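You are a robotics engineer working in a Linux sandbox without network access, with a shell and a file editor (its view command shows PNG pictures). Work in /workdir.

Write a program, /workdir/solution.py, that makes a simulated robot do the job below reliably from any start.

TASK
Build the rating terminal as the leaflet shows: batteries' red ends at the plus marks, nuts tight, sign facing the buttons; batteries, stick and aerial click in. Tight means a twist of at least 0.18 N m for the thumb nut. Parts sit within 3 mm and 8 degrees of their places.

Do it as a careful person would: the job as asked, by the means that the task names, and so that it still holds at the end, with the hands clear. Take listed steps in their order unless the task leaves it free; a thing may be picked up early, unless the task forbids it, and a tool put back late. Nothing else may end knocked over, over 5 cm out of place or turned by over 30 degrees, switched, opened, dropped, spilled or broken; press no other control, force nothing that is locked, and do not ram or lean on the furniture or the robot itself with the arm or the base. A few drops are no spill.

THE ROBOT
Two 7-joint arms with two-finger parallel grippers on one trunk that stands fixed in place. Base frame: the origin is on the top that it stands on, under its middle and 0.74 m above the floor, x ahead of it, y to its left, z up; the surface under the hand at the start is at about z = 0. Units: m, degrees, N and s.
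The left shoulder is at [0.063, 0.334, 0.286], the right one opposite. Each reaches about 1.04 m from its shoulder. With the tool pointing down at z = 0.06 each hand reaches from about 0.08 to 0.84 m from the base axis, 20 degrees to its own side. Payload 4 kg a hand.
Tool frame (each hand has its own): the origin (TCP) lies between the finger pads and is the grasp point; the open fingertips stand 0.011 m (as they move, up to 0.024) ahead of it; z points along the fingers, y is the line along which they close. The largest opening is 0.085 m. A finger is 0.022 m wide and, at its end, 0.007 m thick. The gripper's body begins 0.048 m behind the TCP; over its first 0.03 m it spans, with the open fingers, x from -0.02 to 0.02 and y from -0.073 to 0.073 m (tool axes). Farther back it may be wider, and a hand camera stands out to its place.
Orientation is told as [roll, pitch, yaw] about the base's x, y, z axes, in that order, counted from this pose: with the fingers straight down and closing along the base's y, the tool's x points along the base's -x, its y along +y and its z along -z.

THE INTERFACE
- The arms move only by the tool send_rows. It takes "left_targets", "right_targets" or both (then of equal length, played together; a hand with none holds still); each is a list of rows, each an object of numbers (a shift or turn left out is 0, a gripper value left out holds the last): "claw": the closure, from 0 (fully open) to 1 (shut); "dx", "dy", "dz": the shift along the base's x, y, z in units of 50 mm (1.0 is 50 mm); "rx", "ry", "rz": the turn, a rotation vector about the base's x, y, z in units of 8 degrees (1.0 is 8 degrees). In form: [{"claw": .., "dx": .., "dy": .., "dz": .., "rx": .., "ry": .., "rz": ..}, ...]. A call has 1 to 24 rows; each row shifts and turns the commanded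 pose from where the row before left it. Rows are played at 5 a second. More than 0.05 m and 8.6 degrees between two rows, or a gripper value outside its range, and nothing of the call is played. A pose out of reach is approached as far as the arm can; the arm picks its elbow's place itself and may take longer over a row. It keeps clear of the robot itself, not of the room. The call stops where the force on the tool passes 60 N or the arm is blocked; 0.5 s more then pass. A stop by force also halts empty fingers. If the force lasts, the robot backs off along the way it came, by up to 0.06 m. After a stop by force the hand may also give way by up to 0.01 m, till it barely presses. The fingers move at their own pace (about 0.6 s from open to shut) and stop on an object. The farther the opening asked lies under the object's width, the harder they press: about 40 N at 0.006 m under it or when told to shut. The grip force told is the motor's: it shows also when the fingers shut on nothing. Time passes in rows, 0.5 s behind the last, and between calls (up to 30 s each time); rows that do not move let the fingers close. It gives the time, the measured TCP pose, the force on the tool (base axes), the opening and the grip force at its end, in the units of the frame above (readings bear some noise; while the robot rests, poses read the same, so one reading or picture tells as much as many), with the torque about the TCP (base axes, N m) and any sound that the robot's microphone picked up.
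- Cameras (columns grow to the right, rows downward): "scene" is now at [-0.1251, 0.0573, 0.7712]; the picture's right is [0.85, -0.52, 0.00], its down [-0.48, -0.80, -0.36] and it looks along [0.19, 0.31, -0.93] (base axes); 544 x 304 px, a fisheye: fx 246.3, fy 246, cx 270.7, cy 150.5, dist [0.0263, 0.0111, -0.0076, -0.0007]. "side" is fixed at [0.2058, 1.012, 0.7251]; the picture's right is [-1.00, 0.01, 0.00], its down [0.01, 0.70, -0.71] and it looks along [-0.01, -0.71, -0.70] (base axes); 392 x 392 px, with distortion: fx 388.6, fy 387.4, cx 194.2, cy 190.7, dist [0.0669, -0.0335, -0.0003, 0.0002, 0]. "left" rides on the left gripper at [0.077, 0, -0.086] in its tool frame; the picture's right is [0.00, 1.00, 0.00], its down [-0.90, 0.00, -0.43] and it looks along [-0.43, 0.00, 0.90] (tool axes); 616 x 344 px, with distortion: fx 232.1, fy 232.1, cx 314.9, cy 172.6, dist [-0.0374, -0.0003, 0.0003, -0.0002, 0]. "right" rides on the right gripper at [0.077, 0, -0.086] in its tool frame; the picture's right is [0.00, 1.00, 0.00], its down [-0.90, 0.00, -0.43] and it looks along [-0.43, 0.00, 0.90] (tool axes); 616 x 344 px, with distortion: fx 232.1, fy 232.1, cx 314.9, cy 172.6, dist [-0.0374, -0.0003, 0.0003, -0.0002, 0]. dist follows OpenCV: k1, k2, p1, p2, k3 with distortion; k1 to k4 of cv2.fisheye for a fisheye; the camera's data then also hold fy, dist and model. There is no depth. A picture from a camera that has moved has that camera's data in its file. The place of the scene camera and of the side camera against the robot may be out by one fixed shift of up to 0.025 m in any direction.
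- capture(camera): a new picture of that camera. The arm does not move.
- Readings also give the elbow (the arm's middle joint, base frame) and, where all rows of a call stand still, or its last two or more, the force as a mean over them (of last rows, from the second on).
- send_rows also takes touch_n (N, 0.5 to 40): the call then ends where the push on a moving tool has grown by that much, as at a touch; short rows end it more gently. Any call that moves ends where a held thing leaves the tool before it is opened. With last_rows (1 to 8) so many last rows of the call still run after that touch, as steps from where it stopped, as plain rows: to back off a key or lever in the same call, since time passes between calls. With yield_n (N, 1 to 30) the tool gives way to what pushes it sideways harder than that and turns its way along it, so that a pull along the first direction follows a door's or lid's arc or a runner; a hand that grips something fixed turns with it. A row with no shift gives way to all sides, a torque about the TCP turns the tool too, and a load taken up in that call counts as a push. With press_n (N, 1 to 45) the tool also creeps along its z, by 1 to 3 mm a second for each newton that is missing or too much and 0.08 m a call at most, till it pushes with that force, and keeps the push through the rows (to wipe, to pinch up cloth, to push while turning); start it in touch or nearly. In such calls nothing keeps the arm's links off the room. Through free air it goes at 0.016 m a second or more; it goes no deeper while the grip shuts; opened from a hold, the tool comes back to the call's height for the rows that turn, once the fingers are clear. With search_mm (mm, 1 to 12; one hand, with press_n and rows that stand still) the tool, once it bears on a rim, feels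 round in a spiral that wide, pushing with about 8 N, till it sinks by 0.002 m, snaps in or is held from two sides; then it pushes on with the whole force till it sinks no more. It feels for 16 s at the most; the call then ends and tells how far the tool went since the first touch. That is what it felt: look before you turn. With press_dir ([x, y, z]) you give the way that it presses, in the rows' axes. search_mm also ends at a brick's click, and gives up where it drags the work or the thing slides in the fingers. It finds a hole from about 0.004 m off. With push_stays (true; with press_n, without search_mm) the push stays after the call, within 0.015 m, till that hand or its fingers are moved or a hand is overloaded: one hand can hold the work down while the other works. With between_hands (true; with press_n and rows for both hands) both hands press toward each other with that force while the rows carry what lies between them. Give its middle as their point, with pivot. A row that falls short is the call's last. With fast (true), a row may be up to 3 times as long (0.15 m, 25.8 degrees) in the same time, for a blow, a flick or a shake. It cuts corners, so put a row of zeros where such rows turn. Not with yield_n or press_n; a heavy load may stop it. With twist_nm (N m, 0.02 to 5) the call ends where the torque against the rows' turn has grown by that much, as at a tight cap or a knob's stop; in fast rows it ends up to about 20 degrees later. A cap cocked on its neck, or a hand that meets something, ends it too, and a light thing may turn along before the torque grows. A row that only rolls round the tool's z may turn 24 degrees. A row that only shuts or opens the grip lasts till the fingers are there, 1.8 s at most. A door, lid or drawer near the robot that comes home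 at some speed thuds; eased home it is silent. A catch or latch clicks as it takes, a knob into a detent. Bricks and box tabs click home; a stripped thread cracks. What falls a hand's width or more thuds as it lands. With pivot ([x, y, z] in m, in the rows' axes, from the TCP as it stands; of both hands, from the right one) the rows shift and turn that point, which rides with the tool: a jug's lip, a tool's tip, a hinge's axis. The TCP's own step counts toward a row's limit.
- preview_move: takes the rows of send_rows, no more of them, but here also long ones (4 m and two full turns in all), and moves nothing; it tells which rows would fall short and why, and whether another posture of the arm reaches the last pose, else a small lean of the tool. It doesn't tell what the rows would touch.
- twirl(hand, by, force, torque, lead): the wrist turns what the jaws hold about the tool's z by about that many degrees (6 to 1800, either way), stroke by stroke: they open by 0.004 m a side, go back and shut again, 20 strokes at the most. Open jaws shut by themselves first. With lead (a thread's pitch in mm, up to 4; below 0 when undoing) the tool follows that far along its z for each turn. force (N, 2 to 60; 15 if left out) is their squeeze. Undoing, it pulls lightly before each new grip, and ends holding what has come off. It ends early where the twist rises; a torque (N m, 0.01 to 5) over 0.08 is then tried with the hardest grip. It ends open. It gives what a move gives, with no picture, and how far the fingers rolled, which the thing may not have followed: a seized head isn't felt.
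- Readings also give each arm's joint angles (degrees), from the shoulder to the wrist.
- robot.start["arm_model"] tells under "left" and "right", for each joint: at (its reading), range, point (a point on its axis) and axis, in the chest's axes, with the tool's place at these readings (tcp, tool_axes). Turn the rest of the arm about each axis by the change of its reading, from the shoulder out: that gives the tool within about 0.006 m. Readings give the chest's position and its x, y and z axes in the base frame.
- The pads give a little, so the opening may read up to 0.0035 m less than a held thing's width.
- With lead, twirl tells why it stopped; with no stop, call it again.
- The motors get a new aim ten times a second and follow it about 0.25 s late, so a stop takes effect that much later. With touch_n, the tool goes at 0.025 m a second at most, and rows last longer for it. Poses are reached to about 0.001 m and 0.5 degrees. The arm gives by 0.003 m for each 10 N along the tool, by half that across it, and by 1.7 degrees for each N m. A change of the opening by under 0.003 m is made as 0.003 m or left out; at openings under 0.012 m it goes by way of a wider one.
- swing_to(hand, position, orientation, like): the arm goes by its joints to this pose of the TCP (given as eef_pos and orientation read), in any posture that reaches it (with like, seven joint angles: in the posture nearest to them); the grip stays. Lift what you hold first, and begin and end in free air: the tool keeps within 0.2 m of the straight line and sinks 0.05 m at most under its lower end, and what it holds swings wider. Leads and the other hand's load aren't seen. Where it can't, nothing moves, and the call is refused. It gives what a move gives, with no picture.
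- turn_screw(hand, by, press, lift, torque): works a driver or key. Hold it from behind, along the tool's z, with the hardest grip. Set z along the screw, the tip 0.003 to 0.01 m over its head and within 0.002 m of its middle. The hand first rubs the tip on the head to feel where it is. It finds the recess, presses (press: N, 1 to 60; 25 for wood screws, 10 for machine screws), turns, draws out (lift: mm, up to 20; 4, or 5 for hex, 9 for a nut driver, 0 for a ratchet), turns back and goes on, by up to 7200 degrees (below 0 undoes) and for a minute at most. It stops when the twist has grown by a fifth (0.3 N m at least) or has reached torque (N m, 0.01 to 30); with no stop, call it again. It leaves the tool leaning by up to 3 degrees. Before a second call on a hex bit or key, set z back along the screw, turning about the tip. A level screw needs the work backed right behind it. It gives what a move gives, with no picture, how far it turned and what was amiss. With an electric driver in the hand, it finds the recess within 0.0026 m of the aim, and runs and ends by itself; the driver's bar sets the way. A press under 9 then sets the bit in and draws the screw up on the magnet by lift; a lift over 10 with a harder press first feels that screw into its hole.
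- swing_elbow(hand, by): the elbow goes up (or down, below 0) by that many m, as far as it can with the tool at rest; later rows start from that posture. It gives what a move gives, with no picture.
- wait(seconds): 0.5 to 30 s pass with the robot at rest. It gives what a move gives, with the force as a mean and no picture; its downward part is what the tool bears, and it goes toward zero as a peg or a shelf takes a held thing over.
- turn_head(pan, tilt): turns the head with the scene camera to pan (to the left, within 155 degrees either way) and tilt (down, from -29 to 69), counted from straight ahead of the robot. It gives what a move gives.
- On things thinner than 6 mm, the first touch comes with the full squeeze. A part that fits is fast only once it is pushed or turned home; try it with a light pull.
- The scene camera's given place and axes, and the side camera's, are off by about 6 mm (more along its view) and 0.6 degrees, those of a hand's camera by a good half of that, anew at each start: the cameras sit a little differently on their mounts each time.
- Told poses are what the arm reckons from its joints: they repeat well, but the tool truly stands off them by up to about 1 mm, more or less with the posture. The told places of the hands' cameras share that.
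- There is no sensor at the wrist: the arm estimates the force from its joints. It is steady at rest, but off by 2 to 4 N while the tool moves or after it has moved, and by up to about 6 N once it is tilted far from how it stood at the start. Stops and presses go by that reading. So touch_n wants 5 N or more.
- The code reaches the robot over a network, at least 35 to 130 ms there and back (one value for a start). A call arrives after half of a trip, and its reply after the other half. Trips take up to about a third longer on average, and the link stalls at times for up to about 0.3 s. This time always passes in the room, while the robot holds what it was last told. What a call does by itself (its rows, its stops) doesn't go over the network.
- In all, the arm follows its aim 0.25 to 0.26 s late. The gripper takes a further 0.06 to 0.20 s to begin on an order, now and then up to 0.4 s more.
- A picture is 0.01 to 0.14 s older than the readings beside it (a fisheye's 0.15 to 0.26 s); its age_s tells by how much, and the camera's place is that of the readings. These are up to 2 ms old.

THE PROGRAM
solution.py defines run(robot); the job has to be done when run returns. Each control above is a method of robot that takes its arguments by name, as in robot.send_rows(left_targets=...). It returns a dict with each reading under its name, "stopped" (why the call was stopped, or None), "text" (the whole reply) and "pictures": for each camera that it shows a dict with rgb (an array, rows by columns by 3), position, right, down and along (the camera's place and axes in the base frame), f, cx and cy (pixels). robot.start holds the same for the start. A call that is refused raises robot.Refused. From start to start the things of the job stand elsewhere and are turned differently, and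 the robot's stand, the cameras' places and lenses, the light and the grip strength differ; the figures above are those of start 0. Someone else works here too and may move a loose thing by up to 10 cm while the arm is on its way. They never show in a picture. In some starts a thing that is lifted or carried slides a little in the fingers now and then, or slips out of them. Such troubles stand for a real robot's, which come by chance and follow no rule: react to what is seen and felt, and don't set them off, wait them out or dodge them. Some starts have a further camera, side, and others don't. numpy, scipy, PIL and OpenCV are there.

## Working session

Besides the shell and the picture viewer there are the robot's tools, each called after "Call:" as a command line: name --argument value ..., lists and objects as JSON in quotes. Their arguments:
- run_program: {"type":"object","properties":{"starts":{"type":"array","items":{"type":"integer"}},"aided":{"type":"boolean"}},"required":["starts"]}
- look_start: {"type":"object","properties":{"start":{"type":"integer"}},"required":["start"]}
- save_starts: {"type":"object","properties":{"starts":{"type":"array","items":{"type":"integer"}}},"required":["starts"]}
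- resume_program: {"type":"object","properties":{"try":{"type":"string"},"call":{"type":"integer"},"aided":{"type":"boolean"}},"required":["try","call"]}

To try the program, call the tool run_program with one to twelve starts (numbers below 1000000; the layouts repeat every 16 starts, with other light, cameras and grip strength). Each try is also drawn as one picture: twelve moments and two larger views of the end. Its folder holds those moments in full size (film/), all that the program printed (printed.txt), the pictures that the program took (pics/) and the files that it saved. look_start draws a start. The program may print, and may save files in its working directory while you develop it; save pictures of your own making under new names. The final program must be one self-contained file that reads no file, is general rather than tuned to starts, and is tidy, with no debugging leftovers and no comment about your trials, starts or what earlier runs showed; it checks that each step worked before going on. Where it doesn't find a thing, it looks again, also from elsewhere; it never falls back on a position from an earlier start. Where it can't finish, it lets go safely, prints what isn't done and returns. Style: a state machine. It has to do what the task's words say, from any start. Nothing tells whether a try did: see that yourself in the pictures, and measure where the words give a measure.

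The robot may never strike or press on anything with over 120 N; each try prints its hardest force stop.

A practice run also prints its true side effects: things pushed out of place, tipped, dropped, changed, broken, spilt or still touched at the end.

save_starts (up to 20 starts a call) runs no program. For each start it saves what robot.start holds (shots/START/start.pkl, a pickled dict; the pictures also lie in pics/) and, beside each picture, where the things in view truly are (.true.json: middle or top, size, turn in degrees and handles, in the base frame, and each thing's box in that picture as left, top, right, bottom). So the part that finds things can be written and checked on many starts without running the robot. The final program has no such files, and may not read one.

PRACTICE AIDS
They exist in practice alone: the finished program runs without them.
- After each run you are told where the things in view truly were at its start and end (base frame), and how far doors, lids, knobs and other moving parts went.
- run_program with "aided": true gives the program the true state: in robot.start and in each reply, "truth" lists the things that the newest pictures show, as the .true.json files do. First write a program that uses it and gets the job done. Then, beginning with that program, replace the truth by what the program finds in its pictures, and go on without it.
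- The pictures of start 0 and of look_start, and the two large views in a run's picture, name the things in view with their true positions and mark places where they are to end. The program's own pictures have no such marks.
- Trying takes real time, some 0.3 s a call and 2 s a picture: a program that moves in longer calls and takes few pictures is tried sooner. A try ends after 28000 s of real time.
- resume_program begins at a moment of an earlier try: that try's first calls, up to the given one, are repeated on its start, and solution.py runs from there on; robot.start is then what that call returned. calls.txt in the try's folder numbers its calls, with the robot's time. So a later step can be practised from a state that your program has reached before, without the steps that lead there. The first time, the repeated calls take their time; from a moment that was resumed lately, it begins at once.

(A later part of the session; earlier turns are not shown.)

```bash
cd /workdir && cat src/30_arm.py
```

```text
# --------------------------------------------------------------------------- the arms

UPPER_ARM, FOREARM, WRIST = 0.4208, 0.3143, 0.3095


class Setback(Exception):
    """A move or a step did not turn out as planned."""


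class NoWay(Setback):
    """An arm cannot get to where it should go."""


class NoGrasp(Setback):
    """No grasp fits around a part where it lies."""


class Astray(Setback):
    """The case is not where it was."""


class Stuck(Setback):
    """A part stands in its seat but does not go home."""


def pointing(position, yaw, pitch=0):
    """A tool pose that points down, turned by yaw and pitched about its closing axis."""
    return level(*position, yaw) @ frame(TOOL_DOWN) @ turn(EY, pitch)


def heading(T):
    """A tool's orientation as its yaw (degrees) and the rotation vector that tips it from upright."""
    attitude = Rotation.from_matrix(T[:3, :3] @ TOOL_DOWN)
    yaw = np.degrees(2 * np.arctan2(*attitude.as_quat()[2:]))
    return yaw, (Rotation.from_euler("z", -yaw, degrees=True) * attitude).as_rotvec()


def between(A, B, step=0.04, degrees=8.0):
    """Poses on the straight way from A (left out) to B."""
    far, turned = apart(A, B)
    count = max(1, int(np.ceil(max(far / step, turned / degrees) - 1e-6)))
    spin = to_twist(inverse(A) @ B)[3:]
    return [moved(A @ from_twist(np.r_[0, 0, 0, spin * t]), (B[:3, 3] - A[:3, 3]) * t) for t in np.arange(1, count + 1) / count]


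def row(A, B):
    step = (B[:3, 3] - A[:3, 3]) / 0.05
    spin = Rotation.from_matrix(B[:3, :3] @ A[:3, :3].T).as_rotvec(degrees=True) / 8
    return dict(zip(("dx", "dy", "dz", "rx", "ry", "rz"), np.r_[step, spin].tolist()))


def arch(start, goal, height, bulge, spin, timing):
    """A way that rises to height, crosses over with a bulge away from the robot and sinks to the goal.

    It turns by spin degrees; timing is the share of the crossing at which it does so, or None for all along.
    """
    (yaw, tipped), (_, tipped_at_goal) = heading(start), heading(goal)
    a, b = (np.r_[T[:2, 3], max(T[2, 3], height)] for T in (start, goal))
    keys = np.array([(0, 0), (1, 1)] if timing is None else [(0, 0), (timing, 0), (timing, 1), (1, 1)], float)
    sway = np.degrees(length(tipped_at_goal - tipped))
    poses = [start]
    for first, last in zip(keys, keys[1:]):
        crossed, turned = last - first
        count = int(np.ceil(max(crossed * (length(b - a) + 2 * bulge) / 0.036, np.hypot(turned * spin, crossed * sway) / 7.6)))
        for t, u in np.linspace(first, last, count + 1):
            attitude = turn(EZ, yaw + u * spin) @ from_twist(np.r_[0, 0, 0, tipped + t * (tipped_at_goal - tipped)])
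            poses.append(moved(attitude @ frame(TOOL_DOWN), a + t * (b - a) + np.sin(np.pi * t) * bulge * EX))
    way = [start]
    for pose in poses[1:] + [goal]:
        if np.abs(pose - way[-1]).max() > 1e-5:
            way += between(way[-1], pose, 0.045, 8.3)
    return way


class Linkage:
    """An arm's chain of joints. It foresees the postures that a way leads to: the arm follows with the least motion."""

    def __init__(self, model, chest):
        self.points = np.vstack([model["point"], model["tcp"]]) + chest
        self.axes, self.at, self.attitude = unit(model["axis"]), np.array(model["at"]), np.array(model["tool_axes"]).T
        self.ends = np.minimum(np.abs(model["range"]).max(1), (180, 180, 120, 180, 120, 180, 180))

    def chain(self, postures):
        """For rows of joint angles: the places of the joints and the TCP, the tool's attitude, and the Jacobian."""
        own = Rotation.from_rotvec(((postures - self.at).T[..., None] * self.axes[:, None]).reshape(-1, 3), degrees=True)
        turns = np.array(list(itertools.accumulate(own.as_matrix().reshape(7, -1, 3, 3), np.matmul)))
        links = np.einsum("knij,kj->nki", turns, np.diff(self.points, axis=0))
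        points = self.points[0] + np.pad(links.cumsum(1), ((0, 0), (1, 0), (0, 0)))
        hinges = np.einsum("knij,kj->nki", turns, self.axes)
        jacobian = np.concatenate([np.cross(hinges, points[:, -1:] - points[:, :-1]), hinges], 2).swapaxes(1, 2)
        return points, turns[-1] @ self.attitude, jacobian

    def toward(self, postures, pose):
        points, attitudes, J = self.chain(postures)
        miss = np.c_[pose[:3, 3] - points[:, -1], Rotation.from_matrix(pose[:3, :3] @ attitudes.swapaxes(1, 2)).as_rotvec()]
        motion = J.swapaxes(1, 2) @ np.linalg.solve(J @ J.swapaxes(1, 2) + 1e-5 * np.eye(6), miss[..., None])
        return postures + np.degrees(motion[..., 0])

    def swivels(self, posture, pose, count):
        """Postures that keep the tool at its pose, in order: count small steps to either side of the given one."""
        found = collections.deque([np.array(posture)])
        for side, add in ((-1, found.appendleft), (1, found.append)):
            posture = found[-1]
            free = side * np.linalg.svd(self.chain(posture[None])[2][0])[2][-1]
            for _ in range(count):
                onward = np.linalg.svd(self.chain(posture[None])[2][0])[2][-1]
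                free = onward * np.sign(onward @ free)
                posture = self.toward(posture[None] + 6 * free, pose)[0]
                add(posture)
        return np.array(found)

    def unease(self, postures, bodies):
        """For each posture: how near it is to the joints' ends or its elbow to a body (1 is too near), and how askew it is."""
        elbows = self.chain(postures)[0][:, 3]
        gaps = np.min([shape.gap(carry(inverse(T), elbows)) for shape, T in bodies], 0)
        spare = np.delete(self.ends - np.abs(postures), 3, 1).min(1)
        return np.maximum(np.maximum((0.13 - gaps) / 0.065, (30 - spare) / 28), 0), np.abs(postures[:, 2]) / 55


class Arm:
    """One arm with its gripper and hand camera. Poses are corrected by what that camera has shown."""

    def __init__(self, robot, readings, side):
        self.robot, self.readings, self.side = robot, readings, side
        self.sign = 1 if side == "left" else -1
        self.shoulder = np.array([0.06, 0.33 * self.sign, 0.2858])
        self.linkage = Linkage(readings["arm_model"][side], readings["chest position"])
        self.mount, self.offset, self.bias = NOMINAL_MOUNT, np.zeros(3), np.zeros(3)
        self.aim = self.parking = self.pose
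        self.other, self.clicked, self.barred = None, False, []

    def read(self, name):
        return self.readings[f"{self.side}_{name}"]

    @property
    def pose(self):
        attitude = Rotation.from_euler("xyz", self.read("orientation"), degrees=True).as_matrix()
        return frame(attitude @ TOOL_DOWN, self.read("eef_pos") + self.bias)

    @property
    def width(self):
        return float(np.clip(self.read("grip_width"), 0, FULL_OPENING + 0.0003))

    @property
    def force(self):
        return np.array(self.read("wrist_force"))

    @property
    def bodies(self):
        """Rough stand-ins for the hand and the elbow, as seen by the other arm."""
        hand = Shape([rod(0, 0, 100, -420, 25, UNSEEN, None)])
        return [(hand, self.pose), (Shape([rod(0, 0, 70, -70, 70, UNSEEN, None)]), frame(None, self.read("elbow")))]

    def postures(self, poses):
        """For each pose: how far the wrist is from the shoulder, how it is bent, how the hand is rolled and the forearm twisted."""
        poses = np.asarray(poses)
        fingers = poses[:, :3, 2]
        wrist = poses[:, :3, 3] - WRIST * fingers - self.shoulder
        span = lengths(wrist)
        sag = np.arccos(np.clip((span ** 2 + FOREARM ** 2 - UPPER_ARM ** 2) / (2 * span * FOREARM), -1, 1))
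        slope = (np.arcsin(wrist[:, 2] / span) - sag)[:, None]
        forearm = np.cos(slope) * unit(wrist * (1, 1, 0)) + np.sin(slope) * EZ
        hinge = np.cross(forearm, fingers)
        bend = np.arctan2(lengths(hinge), (forearm * fingers).sum(1))
        roll = np.arctan2((hinge * poses[:, :3, 0]).sum(1), -(hinge * poses[:, :3, 1]).sum(1))
        twist = np.arccos(np.clip((unit(hinge) * unit(np.cross(EZ, wrist))).sum(1), -1, 1))
        return span, np.degrees(bend), np.degrees(roll), np.degrees(twist)

    def strain(self, poses):
        """For each pose: 0 if it is reached with ease, more near the arm's limits, infinite beyond them."""
        span, bend, roll, twist = self.postures(poses)
        nearness = np.stack([(0.275 - span) / 0.03, (span - 0.69) / 0.032, (bend - 100) / 12, (20 - bend) / 17,
                             (np.abs(roll) - 135) / 38, (twist - 45) / 45])
        return np.where(nearness.max(0) > 1, np.inf, (np.maximum(nearness, 0) ** 2).sum(0))

    def crowded(self, poses):
        """For each pose: what it costs that it is near the other hand's parking place."""
        gaps = np.min([lengths((poses[:, :3, 3] - back * poses[:, :3, 2] - self.other.parking[:3, 3])[:, :2]) for back in (0, WRIST)], 0)
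        return np.where(gaps < 0.21, np.inf, (np.maximum(0.3 - gaps, 0) / 0.05) ** 2)

    def balks(self, poses):
        """For each pose: how often there was no way to one like it."""
        return sum((lengths((poses - T)[:, :3, 3]) < 0.09) & (np.abs(poses - T)[:, :3, :3].max((1, 2)) < 0.4) for T in self.barred)

    def take(self, reply):
        self.readings.update({name: value for name, value in reply.items() if name != "pictures"})
        heard = " ".join(line for line in reply["text"].splitlines() if line.startswith("heard"))
        for sound in re.findall("snap|click|pop", heard):  # a part pops as it comes out again
            self.clicked = sound != "pop"
        return reply["stopped"]

    def rows(self, poses):
        return [row(A, B) for A, B in zip([self.aim] + poses, poses)]

    def play(self, poses, **options):
        """Runs through the poses; gives the reason if the robot stopped short of the last."""
        for first in range(0, len(poses), 24):
            part = poses[first:first + 24]
            stopped = self.take(self.robot.send_rows(**{f"{self.side}_targets": self.rows(part)}, **options))
            self.aim = self.pose if stopped or "press_n" in options else part[-1]
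            if stopped:
                return stopped
        return None

    def follow(self, way):
        """Goes a way through free air, and makes up for a shortfall at its end."""
        for _ in range(3):
            stopped = self.play(way)
            far, turned = apart(self.pose, way[-1])
            if not stopped and far < 2.5 * MM and turned < 1.5:
                return
            self.aim = self.pose
            if stopped or far > 0.04 or length(self.force) > 12:
                break
            way = between(self.aim, way[-1])
        if not stopped or "blocked" in stopped:
            self.barred.append(way[-1])
        raise Setback(stopped) if stopped else NoWay(f"the {self.side} arm fell short")

    def line(self, goal, step=0.03):
        self.follow(between(self.aim, goal, step))

    def feel(self, goal, step, newtons):
        """Goes slowly toward the goal; tells whether the hand met something."""
        return bool(self.play(between(self.aim, goal, step), touch_n=newtons))

    def skim(self, width):
        """Feels for the table, and takes the height at which the closing fingertips will touch it at that opening."""
        self.feel(moved(self.aim, -0.012 * EZ), MM, 6)
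        self.line(moved(self.aim, (fingertip(self.width) - fingertip(width)) * self.aim[2, 2] * EZ))

    def press(self, newtons, rows=5, **options):
        self.play([self.aim] * rows, press_n=newtons, press_dir=[0, 0, -1], **options)

    def press_to_click(self):
        """Presses ever harder until something clicks, and eases off."""
        for newtons in (25, 36, 45):
            if not self.clicked:
                self.press(newtons)
        for _ in range(4):
            if not self.clicked and self.force[2] < 51:
                self.play([moved(self.aim, -MM * EZ)])
        self.aim = self.pose
        self.ease()

    def ease(self):
        """Takes the push off what the hand bears on."""
        for _ in range(6):
            if self.force[2] < 6:
                break
            self.play([moved(self.aim, (self.force[2] - 2) / 3 * MM * EZ)])
            self.aim = self.pose

    def held_fast(self):
        """Lifts what is between the fingers a little, and tells whether it resists; if so, the hand goes back down."""
        start = self.aim
        for _ in range(5):
            self.play([moved(self.aim, 3 * MM * EZ)])
            if self.force[2] < -7:
                self.play(between(self.aim, start, 3 * MM))
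                return True
        return False

    def grip(self, width):
        claw = float(np.clip(1 - width / FULL_OPENING, 0, 1))
        self.take(self.robot.send_rows(**{f"{self.side}_targets": [{"claw": claw}]}))

    def twirl(self, degrees, pitch, torque):
        """Screws what is between the fingers; gives how far they rolled, and the reason if they stopped short."""
        reply = self.robot.twirl(hand=self.side, by=float(degrees), force=25, torque=torque, lead=float(np.copysign(pitch, degrees)))
        stopped = self.take(reply)
        self.aim = self.pose
        return reply["fingers rolled"], stopped

    def wrench(self, degrees):
        """Turns what is between the fingers a little; gives the twist that it bore, by what letting go takes off."""
        opening, twists = self.width, []
        if self.read("joint angles")[-1] > 130:
            self.line(self.aim @ turn(EZ, -40))
        self.grip(0)
        self.play([self.aim @ turn(EZ, degrees)])
        for width in (0, opening):
            twists.append(self.read("torque")[2])
            self.grip(width)
        return np.mean(twists) - self.read("torque")[2]

    def swing(self, goal, posture):
        orientation = Rotation.from_matrix(goal[:3, :3] @ TOOL_DOWN).as_euler("xyz", degrees=True)
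        self.take(self.robot.swing_to(hand=self.side, position=(goal[:3, 3] - self.bias).tolist(),
                                      orientation=orientation.tolist(), like=np.array(posture, float).tolist()))
        self.aim = self.pose

    def untangle(self, goal):
        """Rises and goes to the goal by the joints, which brings them back from their ends."""
        self.play(between(self.aim, moved(self.aim, max(0, 0.28 - self.aim[2, 3]) * EZ), 0.03))
        self.swing(goal, (0, 10, 0, 100, 0, 70, 0))

    def look(self):
        reply = self.robot.capture(camera=self.side)
        self.take(reply)
        view = View(reply["pictures"][self.side], self.mount, self.width, self.offset)
        self.bias = self.bias + view.tool[:3, 3] - self.pose[:3, 3]
        self.aim = moved(self.aim, 0.6 * (view.tool[:3, 3] - self.aim[:3, 3]))
        return view

    def can_follow(self, way):
        """Asks the robot whether it can go this way without meeting itself."""
        stride = int(np.ceil(len(way) / 24))
        rows = self.rows(way[::-1][::stride][::-1])
        return "every row is in reach" in self.robot.preview_move(**{f"{self.side}_targets": rows})["text"]

    def ways(self, start, goal, balls, bodies):
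        """Ways from start to goal that the arm reaches and that keep clear of the bodies: the roomy and low ones first."""
        at_ends = clearance([start, goal], balls, bodies, 0.02) - 0.002
        rooms = [0.015, 0.002] + [at_ends] * (at_ends < 0.002)
        spin = wrap(heading(goal)[0] - heading(start)[0])
        for room, height, bulge, timing in itertools.product(rooms, (0, 0.11, 0.15, 0.2, 0.27, 0.36), (0, 0.07, 0.15), (None, 0.5, 0, 1)):
            if 0 < height < min(start[2, 3], goal[2, 3]):
                continue
            for degrees in (spin, spin - np.copysign(360, spin)):
                way, least = arch(start, goal, height, bulge, degrees, timing), min(room, at_ends)
                out_of_reach = np.isinf(self.strain(way))
                strays = out_of_reach[np.argmin(out_of_reach):].any()
                if strays or np.abs(np.diff(self.postures(way)[2])).max(initial=0) > 60 or clearance(way, balls, bodies, least) < least:
                    continue
                crossing = [pose for A, B in zip(way, way[1:]) for pose in between(A, B, 0.02, 5)
                            if all(length((pose - end)[:2, 3]) > 0.02 or apart(pose, end)[1] > 12 for end in (start, goal))]
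                if not crossing or clearance(crossing, balls, bodies, room) >= room:
                    yield way[1:] or way

    def set_elbow(self, way, bodies, now=24):
        """Swivels the elbow to where it will fare best along the way; tells whether it will do there."""
        pose, furniture = self.aim, [bodies[index] for index in unseen(bodies)]
        starts = self.linkage.swivels(self.read("joint angles"), pose, now)
        courses = np.array(list(itertools.accumulate(way, self.linkage.toward, initial=starts)))
        near, askew = (values.reshape(courses.shape[:2]) for values in self.linkage.unease(courses.reshape(-1, 7), furniture))
        on_the_swivel = np.r_[np.maximum.accumulate(near[0, now::-1])[:0:-1], np.maximum.accumulate(near[0, now:])]
        effort = np.abs(np.arange(len(starts)) - now)
        costs = 3 * near.max(0) ** 2 + (3 * near ** 2 + askew ** 2).mean(0) + askew[-1] ** 2 + 0.3 * (effort > 0) + 0.02 * effort
        costs[np.maximum(on_the_swivel, near.max(0)) > max(1, near[0, now] + 0.02)] = np.inf
        best = costs.argmin()
        if np.isinf(costs[best]):
            return False
        for index in np.linspace(now, best, 1 + (effort[best] + 3) // 4)[1:]:
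            self.swing(pose, starts[round(index)])
        return np.isfinite(costs[lengths(starts - self.read("joint angles")).argmin()])

    def travel(self, goal, bodies, load=np.zeros((0, 4)), onward=()):
        """Goes to the goal through free air, provided that it could go on from there through `onward`."""
        balls = np.concatenate([hand_balls(round(self.width, 3)), load])
        for way in itertools.islice(self.ways(self.aim, goal, balls, bodies), 0, 13, 4):
            if self.set_elbow(way + list(onward), bodies) and self.can_follow(way + list(onward)):
                self.follow(way)
                return
        self.barred.append(goal)
        raise NoWay(f"the {self.side} arm has no way there")
```

```bash
cd /workdir && grep -n -i "wall" src/*.py && diff <(cat src/[0-4]*.py) /tmp/final3.py
```

```text
src/15_models.py:19:    """The case. From close by only the inner edges of its end walls are matched: shadow and sheen blur the outer ones."""
src/15_models.py:20:    wall, shaded = (130, 140, 155), (70, 78, 92)
src/15_models.py:24:        solids += [patch(side * 131.21, 0, 0.02, 132.4, RIM, wall)] * close
src/15_models.py:25:        solids += [box(0, side * 68.1, 270, 3.8, 0, RIM, wall, "all"),
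src/15_models.py:26:                   box(side * 133.1, 0, 3.8, 132.4, 0, RIM, wall, None if close else "all"),
src/15_models.py:27:                   rod(side * STUD_X, STUD_Y, 7, FLOOR, RIM - 0.1, shaded), rod(side * STUD_X, STUD_Y, 7, RIM - 0.1, RIM, wall, "top"),
src/15_models.py:79:WALL = Shape([box(0, -500, 3000, 1000, -500, 1500, UNSEEN, None)])
src/20_vision.py:47:    shares["wall"] = 1 - shares["wood"] * ramp(saturation, 0.3, 0.07)  # in warm light it looks like pale wood
src/25_finding.py:104:    """How far along y the table's wood is seen to go: to the wall on the right, and to the left."""
src/25_finding.py:110:    return y[covered("wall") & (y < -0.3)].max(initial=y[0]), y[covered("any") & (y > 0.65)].min(initial=y[-1])
src/40_job.py:5:FAR_END = 0.69  # a wall may stand this far ahead of the robot
src/40_job.py:41:        walls = [(WALL, shift(0, self.right_end, 0)), (WALL, level(FAR_END, 0, 0, 90))]
src/40_job.py:42:        return [(TRUNK, np.eye(4))] + walls + ([] if self.leaflet is None else [(LEAFLET, self.leaflet)])
src/40_job.py:57:        """Moves the wall on the right back as far as the latest views show the table."""
527d526
<     shares["wall"] = 1 - shares["wood"] * ramp(saturation, 0.3, 0.07)  # in warm light it looks like pale wood
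886,890c885,887
<     """How far along y the table's wood is seen to go: to the wall on the right, and to the left."""
<     def covered(tone):
<         total, count = evidence.votes(GRID[15:165:3], tone)
<         return (total < 0).sum(0) <= 0.15 * (count > 0).sum(0) + 1
< 
---
>     """How far along y the table's wood is seen to go, to the right and to the left."""
>     total, count = evidence.votes(GRID[15:165:3], "any")
>     bare = (total < 0).sum(0) > 0.15 * (count > 0).sum(0) + 1
892c889
<     return y[covered("wall") & (y < -0.3)].max(initial=y[0]), y[covered("any") & (y > 0.65)].min(initial=y[-1])
---
>     return y[~bare & (y < -0.3)].max(initial=y[0]), y[~bare & (y > 0.65)].min(initial=y[-1])
1807c1804
< PATIENCE = 30  # setbacks allowed for one part
---
> PATIENCE = 20  # setbacks allowed for one part
1860c1857
<         self.right_end = min(self.right_end, right_end + 0.01)
---
>         self.right_end = min(self.right_end, right_end)
```

```bash
cd /workdir && cat src/40_job.py
```

```text
# --------------------------------------------------------------------------- the job

FAR_END = 0.69  # a wall may stand this far ahead of the robot
PATIENCE = 30  # setbacks allowed for one part
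MISFITS = 3  # a part that has not gone in this often is put down and taken afresh
MISSES = 4  # a part that the fingers have missed this often is drawn to another spot
DETOUR = 7.0  # what putting a part down on the way costs, in the measure of a grasp's cost
ASKEW = slack((1.2, 0.4, 2), (1, 2, 2))  # how far a part may sit from where the fingers took it
SETTLED = slack((2, 2, 2), (2, 2, 3))
SIGN_LEANS = (0, -1.8, 1.8, -3.6, 3.6)  # how it may stand in its slot
THREAD_TURNS, THREAD_PITCH, TIGHT = 6, 1.0, 0.18  # turns, mm a turn, N m


class Job:
    """The state machine: each state is a method that does one step and gives the next state."""

    def __init__(self, robot):
        self.robot = robot
        readings = dict(robot.start)
        self.left, self.right = self.arms = [Arm(robot, readings, side) for side in ("left", "right")]
        self.left.other, self.right.other = self.right, self.left
        self.case, self.tray = Thing("case", CASE_FINDER), Thing("tray", TRAY_FINDER)
        self.parts = parts_list(self.case)
        self.board, self.plate = (thing for thing in self.parts if isinstance(thing.finder, Flat))
        self.sign = self.parts[-1]
        self.things = [self.tray, self.case] + self.parts
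        self.table = np.ones(GRID.shape[:2], bool)
        self.right_end = min(-0.39, self.right.pose[1, 3] - 0.085, self.right.read("elbow")[1] - 0.06)
        self.set_parking()
        self.leaflet, self.rest = None, []
        self.views, self.arm, self.failed = [], self.right, None
        self.part = self.move = self.goal = self.held = None
        self.misfits = 0

    # ---- what is where

    @property
    def furniture(self):
        walls = [(WALL, shift(0, self.right_end, 0)), (WALL, level(FAR_END, 0, 0, 90))]
        return [(TRUNK, np.eye(4))] + walls + ([] if self.leaflet is None else [(LEAFLET, self.leaflet)])

    def bodies(self, *without):
        return self.furniture + [(thing.shape, thing.pose) for thing in self.things if thing.pose is not None and thing not in without]

    def seat(self, thing):
        return self.case.pose @ thing.seat

    def set_case(self, pose):
        self.case.pose = level(*pose[:2, 3], 0, yaw_of(pose))
        for thing in self.parts:
            if thing.fitted:
                thing.pose = self.seat(thing)

    def see_table(self):
        """Moves the wall on the right back as far as the latest views show the table."""
        right_end, left_end = table_ends(Evidence(self.views, self.furniture[:1]))
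        self.right_end = min(self.right_end, right_end + 0.01)
        self.set_parking()
        self.table = (GRID[..., 1] > self.right_end + 0.01) & (GRID[..., 1] < left_end - 0.01) & (GRID[..., 0] > 0)

    def near_seat(self, thing):
        return length(thing.centre - carry(self.seat(thing), thing.shape.middle)) < 0.03

    def on_seat(self, thing):
        """Whether a part that is not yet fitted stands in or on its seat."""
        offset = thing.centre - carry(self.seat(thing), thing.shape.middle)
        return length(offset[:2]) < 4 * MM and offset[2] < thing.kind.depth + 2 * MM

    def unfastened(self):
        """The small parts that only rest in their seats and have not been inspected since they were fitted."""
        return [thing for thing in self.parts if thing.fitted and isinstance(thing.finder, Small)
                and not (thing.inspected or thing.kind.clicks or thing.kind.screws)]

    def accept(self, thing):
        thing.fitted, thing.inspected, thing.pose, self.failed = True, False, self.seat(thing), None
        return self.choose

    def look(self):
        view = self.arm.look()
        view.side, view.in_the_way = self.arm.side, self.arm.other.bodies
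        return view

    def evidence(self, thing):
        """What the latest views show of a thing."""
        perches = thing.kind.perches if thing is self.part and thing.tries % 4 < 3 else ()  # now and then without: they may mislead
        return Evidence(self.views, self.bodies(thing), [moved(self.seat(thing), height * EZ) for height in perches])

    def search(self, thing, where):
        """Looks for a thing in the latest views: at its place in the tray, if it has one, and then anywhere."""
        if not self.views:
            return None
        evidence = self.evidence(thing)
        if thing.home is not None and self.tray.pose is not None:
            home = self.tray.pose @ thing.home
            pose, merit = thing.finder.confirm(evidence.around(carry(home, thing.shape.middle)), [(home, 1)])
            if merit > 0.35:
                return pose
        return thing.finder.find(evidence, where)

    def find_large(self, *things):
        """Looks for the things afresh, one after the other."""
        for thing in things:
            thing.pose = None
        for thing in things:
            thing.pose = self.search(thing, self.table)

    def relocate(self, thing):
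        """Finds a loose part again in the latest views, where it was or near there."""
        thing.last_seen = thing.centre
        thing.pose = thing.finder.near(self.evidence(thing), thing.pose)
        if thing.pose is None:
            thing.pose = self.search(thing, self.table & (lengths(GRID[..., :2] - thing.last_seen[:2]) < 0.14 + thing.shape.reach))

    def refind(self):
        self.relocate(self.part)
        if self.part.pose is None:
            raise Setback(f"the {self.part.name} is no longer where it was")

    def spare_room(self, pose):
        """How much room a hand has to spare for turning the present nut, with the case at this pose."""
        stud = shift(*(pose @ self.part.seat)[:2, 3], 0)
        spans = np.array([arm.postures([pointing(stud[:3, 3] + z * EZ, 0) for z in (0.068, 0.068 + HOVER)])[0] for arm in self.arms])
        reach = np.minimum(spans - 0.245, 0.722 - spans).min(1).max()
        return reach if reach < 0 else clearance([stud], TURNING_HAND, self.furniture, reach)

    def holding(self):
        width = self.move.hold.width
        return width - 2.4 * MM < self.arm.width < width + 7 * MM

    def check_hold(self):
        if not self.holding():
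            raise Setback(f"the {self.part.name} is not in the hand")

    def see_held(self, view, leeway, close=False):
        """Measures how the part sits in the fingers. Close over its seat, whose edges mislead, it only follows small shifts."""
        self.check_hold()
        pinch = view.tool @ shift(0, 0, fingertip(self.arm.width) - 6 * MM)
        shape = HELD_STICK if self.part.shape is STICK else self.part.shape
        others, expected = self.bodies(self.part), view.tool @ self.held
        if close:
            pose, quality = fit([view], shape, expected, others, leeway / 2, (3, 3, 2, 2, 1.5), pinch)
        else:
            pose, quality = trace_held(view, shape, expected, others, leeway, pinch)
        if quality > 0.45:
            self.held = inverse(view.tool) @ pose

    def in_place(self, thing):
        """Whether the latest views show a part at its seat. The face plate hides the case, so it is given more leeway."""
        seat, leeway, others = self.seat(thing), 6 * MM, self.bodies(thing)
        if thing is not self.plate:
            seat, leeway = self.see_case(self.views, thing.guide, self.bodies(thing.guide)) @ thing.seat, 2.8 * MM
        starts = [seat @ turn(EX, lean) for lean in (SIGN_LEANS if thing is self.sign else [0])]
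        pose, quality = max((refit(self.views, thing.shape, start, others, SETTLED) for start in starts), key=lambda found: found[1])
        if isinstance(thing.finder, Small):
            painted = max(Evidence([view], others).cover(thing.shape, pose)[0] for view in self.views)
            quality = quality + 0.1 + 0.25 * painted if painted > 0 else 0
        if thing is self.sign and sign_print(Evidence(self.views, others), pose) < 1.2:
            return False
        meant = carry(seat, thing.shape.corners)
        misses = (carry(pose, thing.shape.corners) - meant)[meant[:, 2] < meant[:, 2].min() + 0.025]
        near = lengths(misses[:, :2]).max() < leeway and np.abs(misses[:, 2]).max() < 2.8 * MM and apart(pose, seat)[1] < 7
        return near and quality > 0.58

    def checked(self, thing):
        """Whether the latest views, or else closer ones, show a part at its seat."""
        if self.views and self.in_place(thing):
            return True
        self.look_closely(thing)
        return bool(self.views) and self.in_place(thing)

    def see_case(self, views, guide, others):
        """Measures where the case is, by the guide; gives its pose as these views have it."""
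        shape = CLOSE_CASE if guide is self.case else guide.shape
        pose, quality = refit(views, shape, guide.pose, others, slack((3, 3, 0.5), (0.2, 0.2, 1.5)))
        if quality < (0.4 if apart(pose, guide.pose)[0] < 6 * MM else 0.72):
            raise Astray("the case is not where it was")
        pose = pose if guide is self.case else pose @ inverse(guide.seat)
        self.set_case(pose)
        return pose

    # ---- moving about

    def set_parking(self):
        self.left.parking = pointing((0.24, 0.66, 0.33), 240)
        self.right.parking = pointing((0.46, max(-0.36, self.right_end + 0.26), 0.33), 190)

    def park(self, arm):
        self.arm = arm
        if apart(arm.aim, arm.parking)[0] > 0.02:
            self.go(arm.parking)

    def use(self, arm):
        """Makes an arm the one at work, and takes the other out of its way."""
        self.park(arm.other)
        self.arm = arm

    def go(self, goal, onward=()):
        """Takes the hand to the goal with what it holds."""
        load, carried = np.zeros((0, 4)), []
        if self.held is not None:
            load, carried = self.part.shape.balls(12 * MM), [self.part]
            load[:, :3] = carry(self.held, load[:, :3])
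        arm, bodies = self.arm, self.bodies(*carried) + self.arm.other.bodies
        try:
            arm.travel(goal, bodies, load, onward)
        except NoWay:
            if np.abs(arm.read("joint angles"))[[2, 4]].max() < 60:
                raise
            arm.untangle(arm.parking)
            arm.travel(goal, bodies, load, onward)

    def go_to_any(self, poses):
        """Takes the hand to the first of the poses that it reaches with ease; tells whether there was one."""
        strains, balls = self.arm.strain(poses), hand_balls(round(self.arm.width, 3))
        easiest = (poses[k] for k in np.argsort(strains.round(1), kind="stable") if strains[k] < np.inf)
        for pose in itertools.islice((pose for pose in easiest if clearance([pose], balls, self.bodies(), 0.02) >= 0.02), 4):
            with contextlib.suppress(NoWay):
                self.go(pose)
                return True
        return False

    def view_from(self, point, far, bearing):
        """A picture of a point, with the hand about that far from it and turned by about bearing from the arm's line."""
        away = unit((point - self.arm.shoulder) * (1, 1, 0))
        yaw = bearing_of(away) + 180 + bearing
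        poses = [moved(pointing(point, yaw + turned, pitch) @ shift(0.02, 0, -far - more), out * away)
                 for turned in (0, 30, -30) for more in (0, 0.04) for pitch in (0, -15, 15) for out in (0, -0.05, 0.05, -0.1, 0.1)]
        return [self.look()] if self.go_to_any(poses) else []

    def view_face(self, point, normal):
        """A picture of an upright face from above and in front of it."""
        poses = [pointing(point + out * normal + up * EZ, bearing_of(-normal) + turned, pitch) @ shift(*-NOMINAL_MOUNT[:3, 3])
                 for out, up in ((0.11, 0.19), (0.14, 0.25), (0.08, 0.19)) for pitch in (0, 15) for turned in (60, -60, 90, -90)]
        return [self.look()] if self.go_to_any(poses) else []

    def use_handiest(self, point):
        """Puts to work the arm that is most at ease at a point."""
        poses = [pointing(point, yaw) for yaw in range(0, 360, 45)]
        self.use(min(self.arms, key=lambda arm: min(arm.strain(poses).min(), 9) + 0.5 * (arm is not self.arm)))

    def look_over(self, point, far):
        """Two pictures of a point from different sides."""
        if self.held is None:
            self.use_handiest(point + far * EZ)
        twist = np.random.uniform(-30, 30)
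        self.views = [view for bearing in (-45, 45) for view in self.view_from(point, far, bearing + twist)]
        for view in self.views:
            view.in_the_way = view.in_the_way + ([] if self.held is None else [(self.part.shape, view.tool @ self.held)])

    def look_closely(self, thing):
        """Two close pictures of a part; of the sign, unless it lies, one of each face."""
        if thing is not self.sign or abs(thing.pose[2, 1]) > 0.7:
            return self.look_over(thing.centre, 0.13)
        self.views = []
        for normal in (side * unit(thing.pose[:3, 1] * (1, 1, 0)) for side in SIDES):
            self.use_handiest(thing.centre + 0.08 * normal + 0.1 * EZ)
            self.views += self.view_face(thing.centre, normal)

    def look_everywhere(self, stray):
        """Pictures of the whole table from both hands; the places they are taken from stray by up to that much."""
        self.views = []
        for arm, places in ((self.right, [(0.33, 0.06), (0.2, -0.02), (0.33, -0.12), (0.38, -0.34)]),
                            (self.left, [(0.33, 0.66), (0.33, 0.45), (0.33, 0.24), (0.18, 0.16)])):
            self.use(arm)
            arm.grip(FULL_OPENING)
            for place in places:
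                if arm is self.right and self.part is None:
                    self.see_table()
                x, y = np.array(place) + np.random.uniform(-stray, stray, 2)
                spot, yaw = (x, max(y, self.right_end + 0.26), 0.3), 180 + np.random.uniform(-stray, stray) * 700
                if self.go_to_any([pointing(spot, yaw, pitch) for pitch in (12, 0, 25)][:3 if stray else 1]):
                    self.views.append(self.look())

    def placing(self, height):
        """The tool's pose that has the held part that high above its goal."""
        return moved(self.goal @ self.move.place.spin @ inverse(self.held), height * EZ)

    def short(self):
        """How far the held part stands above its goal."""
        return self.arm.pose[2, 3] - self.placing(0)[2, 3]

    def resting_places(self, rests):
        return resting_places(self.part.shape, rests, self.arms, self.bodies(self.part) + self.rest, self.table, self.part.centre)

    def plan(self):
        """The part's next move: to its seat, or to a place from where that is easier, at once or by tipping it over."""
        thing = self.part
        bodies, whim = self.bodies(thing), thing.whim
        kind, arms, source = thing.kind, self.arms, None
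        if self.held is None:
            source = Grasps(kind, thing.pose, arms, bodies, whim, self.on_seat(thing))
< truncated lines 294-454 >
...ist(thing.finder.spots(Evidence(self.views, self.bodies()), self.table))
            if traces:
                self.look_over(traces[(thing.searches - 1) // 2 % len(traces)], 0.12)
                thing.pose = self.search(thing, self.table)
        if thing.pose is None:
            raise Setback(f"the {thing.name} was not found")
        thing.searches = 0
        return self.approach

    def approach(self):
        """Looks at the part from beside and from above its grasp, until the grasp holds good."""
        thing = self.part
        if thing is self.sign and thing.tries:
            self.look_closely(thing)
            self.refind()
        self.move = self.plan()
        for _ in range(3):
            grasp, centre = self.move.pick, thing.centre
            self.use(self.move.arm)
            self.arm.grip(max(grasp.opening, 0.04))
            asides = [backed(grasp.tool, 0.1) @ shift(x, side * y, 0) for x, y in ((0, 0.08), (-0.03, 0.05)) for side in SIDES]
            self.views = [self.look() for poses in ([asides[::2], asides[1::2]] if thing.tries else [asides]) if self.go_to_any(poses)]
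            self.go(backed(grasp.tool, HOVER))
            self.views.append(self.look())
            if self.near_seat(thing) and thing is not self.plate:
                self.see_case(self.views, thing.guide, self.bodies(thing.guide))
            self.refind()
            for other in self.parts if thing.tries else ():
                if not (other is thing or other.fitted or other.pose is None) and length(other.centre - centre) < 0.1:
                    self.relocate(other)
            self.move = self.plan()
            if length(thing.centre - centre) < 0.02 and self.move.arm is self.arm:
                break
        if self.on_seat(thing) and angle(thing.pose[:3, 2], self.seat(thing)[:3, 2]) < 12:
            if thing.kind.clicks and not isinstance(self.failed, Stuck):
                return self.push_home
            if not (thing.kind.clicks or thing.kind.screws) and self.checked(thing):
                return self.accept(thing)
        return self.pick

    def pick(self):
        """Grips and lifts the part. One that keeps coming askew is lifted as it is, to be put down in the open."""
        thing, grasp = self.part, self.move.pick
        thing.misses += 1
        self.use(self.move.arm)
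        arm = self.arm
        arm.grip(grasp.opening)
        self.reach_for(grasp.tool, thing.name)
        if lies_flat(thing.shape, thing.pose):
            arm.skim(self.move.hold.width + 4 * MM)
        if thing.kind.screws and self.on_seat(thing):
            self.unscrew()
        arm.grip(0)
        askew = arm.width > self.move.hold.width + 1.6 * MM
        if askew and (thing.misses < 2 or not self.holding()):
            arm.grip(arm.width + 6 * MM)
            raise Setback(f"the fingers did not take the {thing.name} squarely")
        self.held = inverse(self.move.hold.tool)
        self.see_held(self.look(), slack((2.5, 0.4, 0.5), (1, 1, 2)))
        if (askew or self.near_seat(thing)) and arm.held_fast():
            self.let_go(grasp.opening)
            raise Setback(f"the {thing.name} is stuck")
        thing.misses, self.misfits = 0, MISFITS if askew else self.misfits
        arm.line(moved(arm.aim, 0.02 * EZ), 7 * MM)
        arm.line(moved(arm.aim, 0.03 * EZ))
        return self.bring

    def unscrew(self):
        for _ in range(5):
            self.arm.twirl(-900, THREAD_PITCH, 0.7)
            if self.holding():
                return
        raise Setback("the thumb nut does not come off")

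    def bring(self):
        """Carries the part to just above its seat, or above a resting place."""
        view = self.look()
        self.see_held(view, ASKEW)
        self.part.pose = view.tool @ self.held
        self.move = self.plan()
        self.goal = self.move.goal
        self.go(self.placing(self.part.kind.depth + 0.025), [self.placing(0)])
        return self.align if np.allclose(self.goal, self.seat(self.part)) else self.set_down

    def set_down(self):
        self.part.tries += 1
        self.see_held(self.look(), ASKEW)
        self.arm.line(self.placing(0.03))
        if self.arm.feel(self.placing(-0.02), 2 * MM, 6):
            self.arm.press(5, 2)
        self.arm.grip(self.arm.width + 0.8 * MM)  # fingers that open at once would kick it over
        self.let_go(self.move.place.opening)
        return self.choose

    def align(self):
        """Lines the part up with its seat, both seen in the same picture."""
        thing = self.part
        for height in (9 * MM, 3 * MM, 3 * MM):
            view = self.look()
            self.see_held(view, ASKEW, close=height < 5 * MM)
            if self.misfits >= MISFITS:
                raise Setback(f"the {thing.name} sits badly in the hand")
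            others = self.bodies(thing, thing.guide) + [(thing.shape, view.tool @ self.held)]
            self.goal = self.see_case([view], thing.guide, others) @ thing.seat
            pose = self.placing(thing.kind.depth + height)
            aside = length((pose - self.arm.aim)[:2, 3])
            self.arm.line(moved(pose, max(0, self.arm.aim[2, 3] - pose[2, 3]) * EZ))
            if self.arm.aim[2, 3] > pose[2, 3] + 0.1 * MM and self.arm.feel(pose, 4 * MM, 9):
                self.misfits += 1
                self.held = inverse(self.arm.pose) @ moved(self.arm.pose @ self.held, (thing.kind.depth - self.short()) * EZ)
                raise Setback(f"the {thing.name} hangs lower than it seemed")
            if height < 5 * MM and aside < MM:
                break
        return self.insert

    def insert(self):
        """Lowers the part into its seat, feeling for the way in where it bears on the rim."""
        arm, thing, kind = self.arm, self.part, self.part.kind
        arm.clicked = False
        arm.feel(self.placing(-4 * MM), 1.5 * MM, 6)
        self.check_hold()
        if self.short() > kind.entered - 1.5 * MM:
            arm.press(7, 3)
        rim = self.short()
        if (rim > kind.entered or (kind.clicks and self.misfits)) and kind is not BATTERY_KIND:
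            arm.press(10, 3, search_mm=6 if self.misfits % 2 else 3.5)
        if kind.clicks:
            arm.press_to_click()
        arm.ease()
        highest = np.clip(rim - 3 * MM, kind.entered, kind.entered + 3 * MM)
        click_due = kind.clicks and not self.move.hold.frail and self.misfits < 2
        if not arm.clicked and (click_due or not (2.5 if kind.screws else -5) * MM < self.short() < highest):
            self.misfits += 1
            if kind.screws:
                arm.play(between(arm.aim, moved(arm.aim @ turn(EZ, -45), 0.3 * MM * EZ)))  # in case it has caught the thread
            if not arm.held_fast():
                raise Setback(f"the {thing.name} did not go in")
        return self.tighten if kind.screws else self.release

    def push_home(self):
        """Presses a part that stands in its seat the rest of the way, with the shut fingertips on its top."""
        thing, arm = self.part, self.arm
        seated = np.r_[thing.centre[:2], carry(self.seat(thing), thing.shape.corners)[:, 2].max() + fingertip(0)]
        if not self.go_to_any([pointing(seated + 0.04 * EZ, yaw) for yaw in range(0, 360, 30)]):
            raise NoWay(f"the top of the {thing.name} is out of reach")
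        arm.grip(0)
        arm.clicked = False
        touched = arm.feel(moved(arm.aim, -0.044 * EZ), 2 * MM, 6)
        if touched:
            arm.press_to_click()
        down = touched and abs(arm.pose[2, 3] - seated[2]) < 1.5 * MM
        arm.line(moved(arm.aim, HOVER * EZ), 0.02)
        if not (arm.clicked or down):
            raise Stuck(f"the {thing.name} does not click in")
        return self.accept(thing)

    def tighten(self):
        """Runs the nut down its stud, and turns it on until it bears the twist."""
        arm, nut, width = self.arm, self.part, self.move.hold.width
        nut.pose, self.held = arm.pose @ self.held, None
        turns, lowest = 0, self.goal[2, 3] - 3 * MM + fingertip(width)
        for _ in range(7):
            arm.grip(width + 9 * MM)
            height = lowest + max(THREAD_TURNS - turns, 0) * THREAD_PITCH * MM  # the hand creeps up with each new grip
            arm.line(pointing((*nut.centre[:2], height), heading(arm.pose)[0]))
            rolled, stopped = arm.twirl(360 * np.clip(THREAD_TURNS + 0.3 - turns, 0.6, 2.5), THREAD_PITCH, 1.4 * TIGHT)
            turns += rolled / 360
            if stopped and turns < THREAD_TURNS - 2:
                break
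            if stopped and arm.width > width and any(arm.wrench(5) > 1.7 * TIGHT for _ in range(8)):
                self.accept(nut)
                arm.untangle(arm.parking)
                return self.choose
        raise Setback("the thumb nut did not get tight")

    def let_go(self, opening):
        self.part.pose, self.held = self.arm.pose @ self.held, None
        self.arm.grip(opening)
        self.arm.line(backed(self.arm.aim, HOVER), 0.02)

    def put_down(self):
        """Lowers what the hand holds straight down until something bears it, and lets go."""
        for _ in range(15):
            self.arm.feel(moved(self.arm.aim, -self.arm.aim[2, 3] * EZ), 3 * MM, 6)
            if self.arm.force[2] > -3:
                break
        self.let_go(self.arm.width + 8 * MM)

    def release(self):
        """Lets go, and looks whether the part sits in its place."""
        thing = self.part
        self.let_go(self.move.place.opening)
        if thing.kind.clicks:
            return self.accept(thing) if self.arm.clicked else self.approach
        self.views = [self.look()]
        if not self.checked(thing):
            raise Setback(f"the {thing.name} is not in its place")
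        return self.accept(thing)

    def inspect(self):
        """Looks from the front whether the parts that only rest in their seats are still there."""
        self.look_over(carry(self.case.pose, (0, -0.06, 0.03)), 0.17)
        for thing in self.unfastened():
            thing.inspected = True
            if not self.checked(thing):
                self.failed = Setback(f"the {thing.name} is not in its place")
                thing.tries += 1
                thing.lose()
        return self.choose

    # ---- the states: setbacks and the end

    def recover(self):
        """Gets the hand clear after a setback, and takes the work up again."""
        arm, thing = self.arm, self.part
        arm.ease()
        if self.held is not None:
            arm.take(self.robot.wait(seconds=1))
            if not self.holding():
                thing.pose, thing.last_seen, self.held = None, arm.pose[:3, 3], None
                arm.grip(arm.width + 8 * MM)
        if arm.pose[2, 3] < 0.16:
            arm.play(between(arm.aim, backed(arm.aim, 0.04), 0.01))
        if self.held is not None and arm.force[2] < -9:  # the terminal hangs on the part
            self.put_down()
            return self.find_case
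        if isinstance(self.failed, NoWay):
            with contextlib.suppress(self.robot.Refused):
                arm.untangle(arm.parking)
        if thing is None:
            return self.find_case if self.sign.fitted else self.survey
        if self.held is None and thing.pose is not None:
            if thing.misses >= MISSES and not self.near_seat(thing):
                return self.draw_out
            if isinstance(self.failed, (NoGrasp, NoWay)):
                return self.examine
        if isinstance(self.failed, Astray) or self.misfits == 2 or (self.held is None and thing.tries % 3 == 0):
            return self.find_case
        return self.choose if self.held is None else self.bring

    def examine(self):
        """Looks closely at how a part lies that there was no getting at, and whether a grasp can take it after all."""
        self.look_closely(self.part)
        self.refind()
        with contextlib.suppress(NoGrasp):
            self.plan()
            return self.choose
        return self.draw_out

    def draw_out(self):
        """Draws a part that is hemmed in out into the open, with the shut fingertips pressed on its top."""
        thing = self.part
        self.left.barred, self.right.barred, thing.misses = [], [], 0
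        for arm, tool, step in ways_out(thing.shape, thing.pose, self.arms, self.bodies(thing), thing.tries):
            self.use(arm)
            self.go(backed(tool, HOVER), [tool, moved(tool, step)])
            arm.grip(0)
            if arm.feel(moved(tool, -8 * MM * EZ), 3 * MM, 6):
                arm.play(between(arm.aim, moved(arm.aim, step), 4 * MM), press_n=7, press_dir=[0, 0, -1])
            arm.line(backed(arm.aim, HOVER))
            break
        thing.lose()
        return self.find_case

    def find_case(self):
        """Looks whether the case is still where it was or has been shifted; by its face plate once that is on."""
        self.look_over(self.case.centre, 0.22)
        guide, before = self.plate if self.plate.fitted else self.case, self.case.pose
        loose = [(thing.shape, thing.pose) for thing in self.things
                 if thing.pose is not None and not thing.fitted and thing not in (self.case, self.part)]
        best, now = 0.5, None
        for spot in [before, *guide.finder.spots(Evidence(self.views, self.furniture + loose), self.table)] if self.views else []:
            if best < 0.75:
                self.set_case(spot @ turn(EZ, 180 * (apart(spot, before)[1] > 90)))
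                pose, quality = refit(self.views, guide.shape, guide.pose, self.bodies(guide), CASE_FINDER.leeway)
                if quality > best:
                    best, now = quality, pose
        self.set_case(before if now is None else now)
        if now is None and isinstance(self.failed, Astray):
            raise Astray("the case was not found")
        return self.choose if self.held is None else self.bring

    def finish(self):
        """Puts down what is still held, takes the hands clear and tells what is not done."""
        with contextlib.suppress(Setback, self.robot.Refused):
            if self.held is not None:
                self.put_down()
            for arm in (self.arm, self.arm.other):
                self.park(arm)
        undone = [thing.name for thing in self.parts if not thing.fitted]
        print(f"Not done: {', '.join(undone)} ({self.failed})." if undone else "The terminal is built.")

    def step(self, state):
        """Runs a state. A failed check, a refused call or a measurement that has no solution leads to recovery."""
        try:
            return state()
        except (Setback, self.robot.Refused, ValueError) as setback:
            self.failed, thing = setback, self.part or self.case
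            thing.tries += 1
            return self.recover if thing.tries <= PATIENCE else self.finish


def run(robot):
    job = Job(robot)
    state = job.rise
    while state is not None:
        state = job.step(state)
```

```bash
cd /workdir && ls runs | tail -15 && ls runs/068_start179 && grep -rn -i "lean\|leant" runs/068_start179/*.txt | head -10
```

```text
068_start184
068_start185
068_start186
069_start179
069_start187
069_start188
069_start189
069_start190
069_start191
069_start192
069_start193
069_start194
069_start195
069_start204
069_start211
calls.txt
elbow.txt
film
film.png
log.txt
pics
printed.txt
solution.py
states
runs/068_start179/log.txt:7:   #20 25.3 r 7 {} z 294.8 F [-0.3, -0.3, 0.3] w 0.0851 0.1 the right upper arm leant on something, up to 67 N hardest press of base, trunk or arm so far: 67 N stopped in row 6 (right hand): the arm was blocked (upper arm on something outside); the commanded pose is now the measured one
runs/068_start179/log.txt:11:   #21 26.1 r 1 {} z 294.7 F [-0.6, -0.3, 0.5] w 0.0851 0.1 the right upper arm leant on something, up to 24 N hardest press of base, trunk or arm so far: 67 N
runs/068_start179/log.txt:12:   #23 28.5 r 8 {} z 300.7 F [-0.4, -0.9, -0.3] w 0.0851 0.0 the right upper arm leant on something, up to 7 N hardest press of base, trunk or arm so far: 67 N
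```

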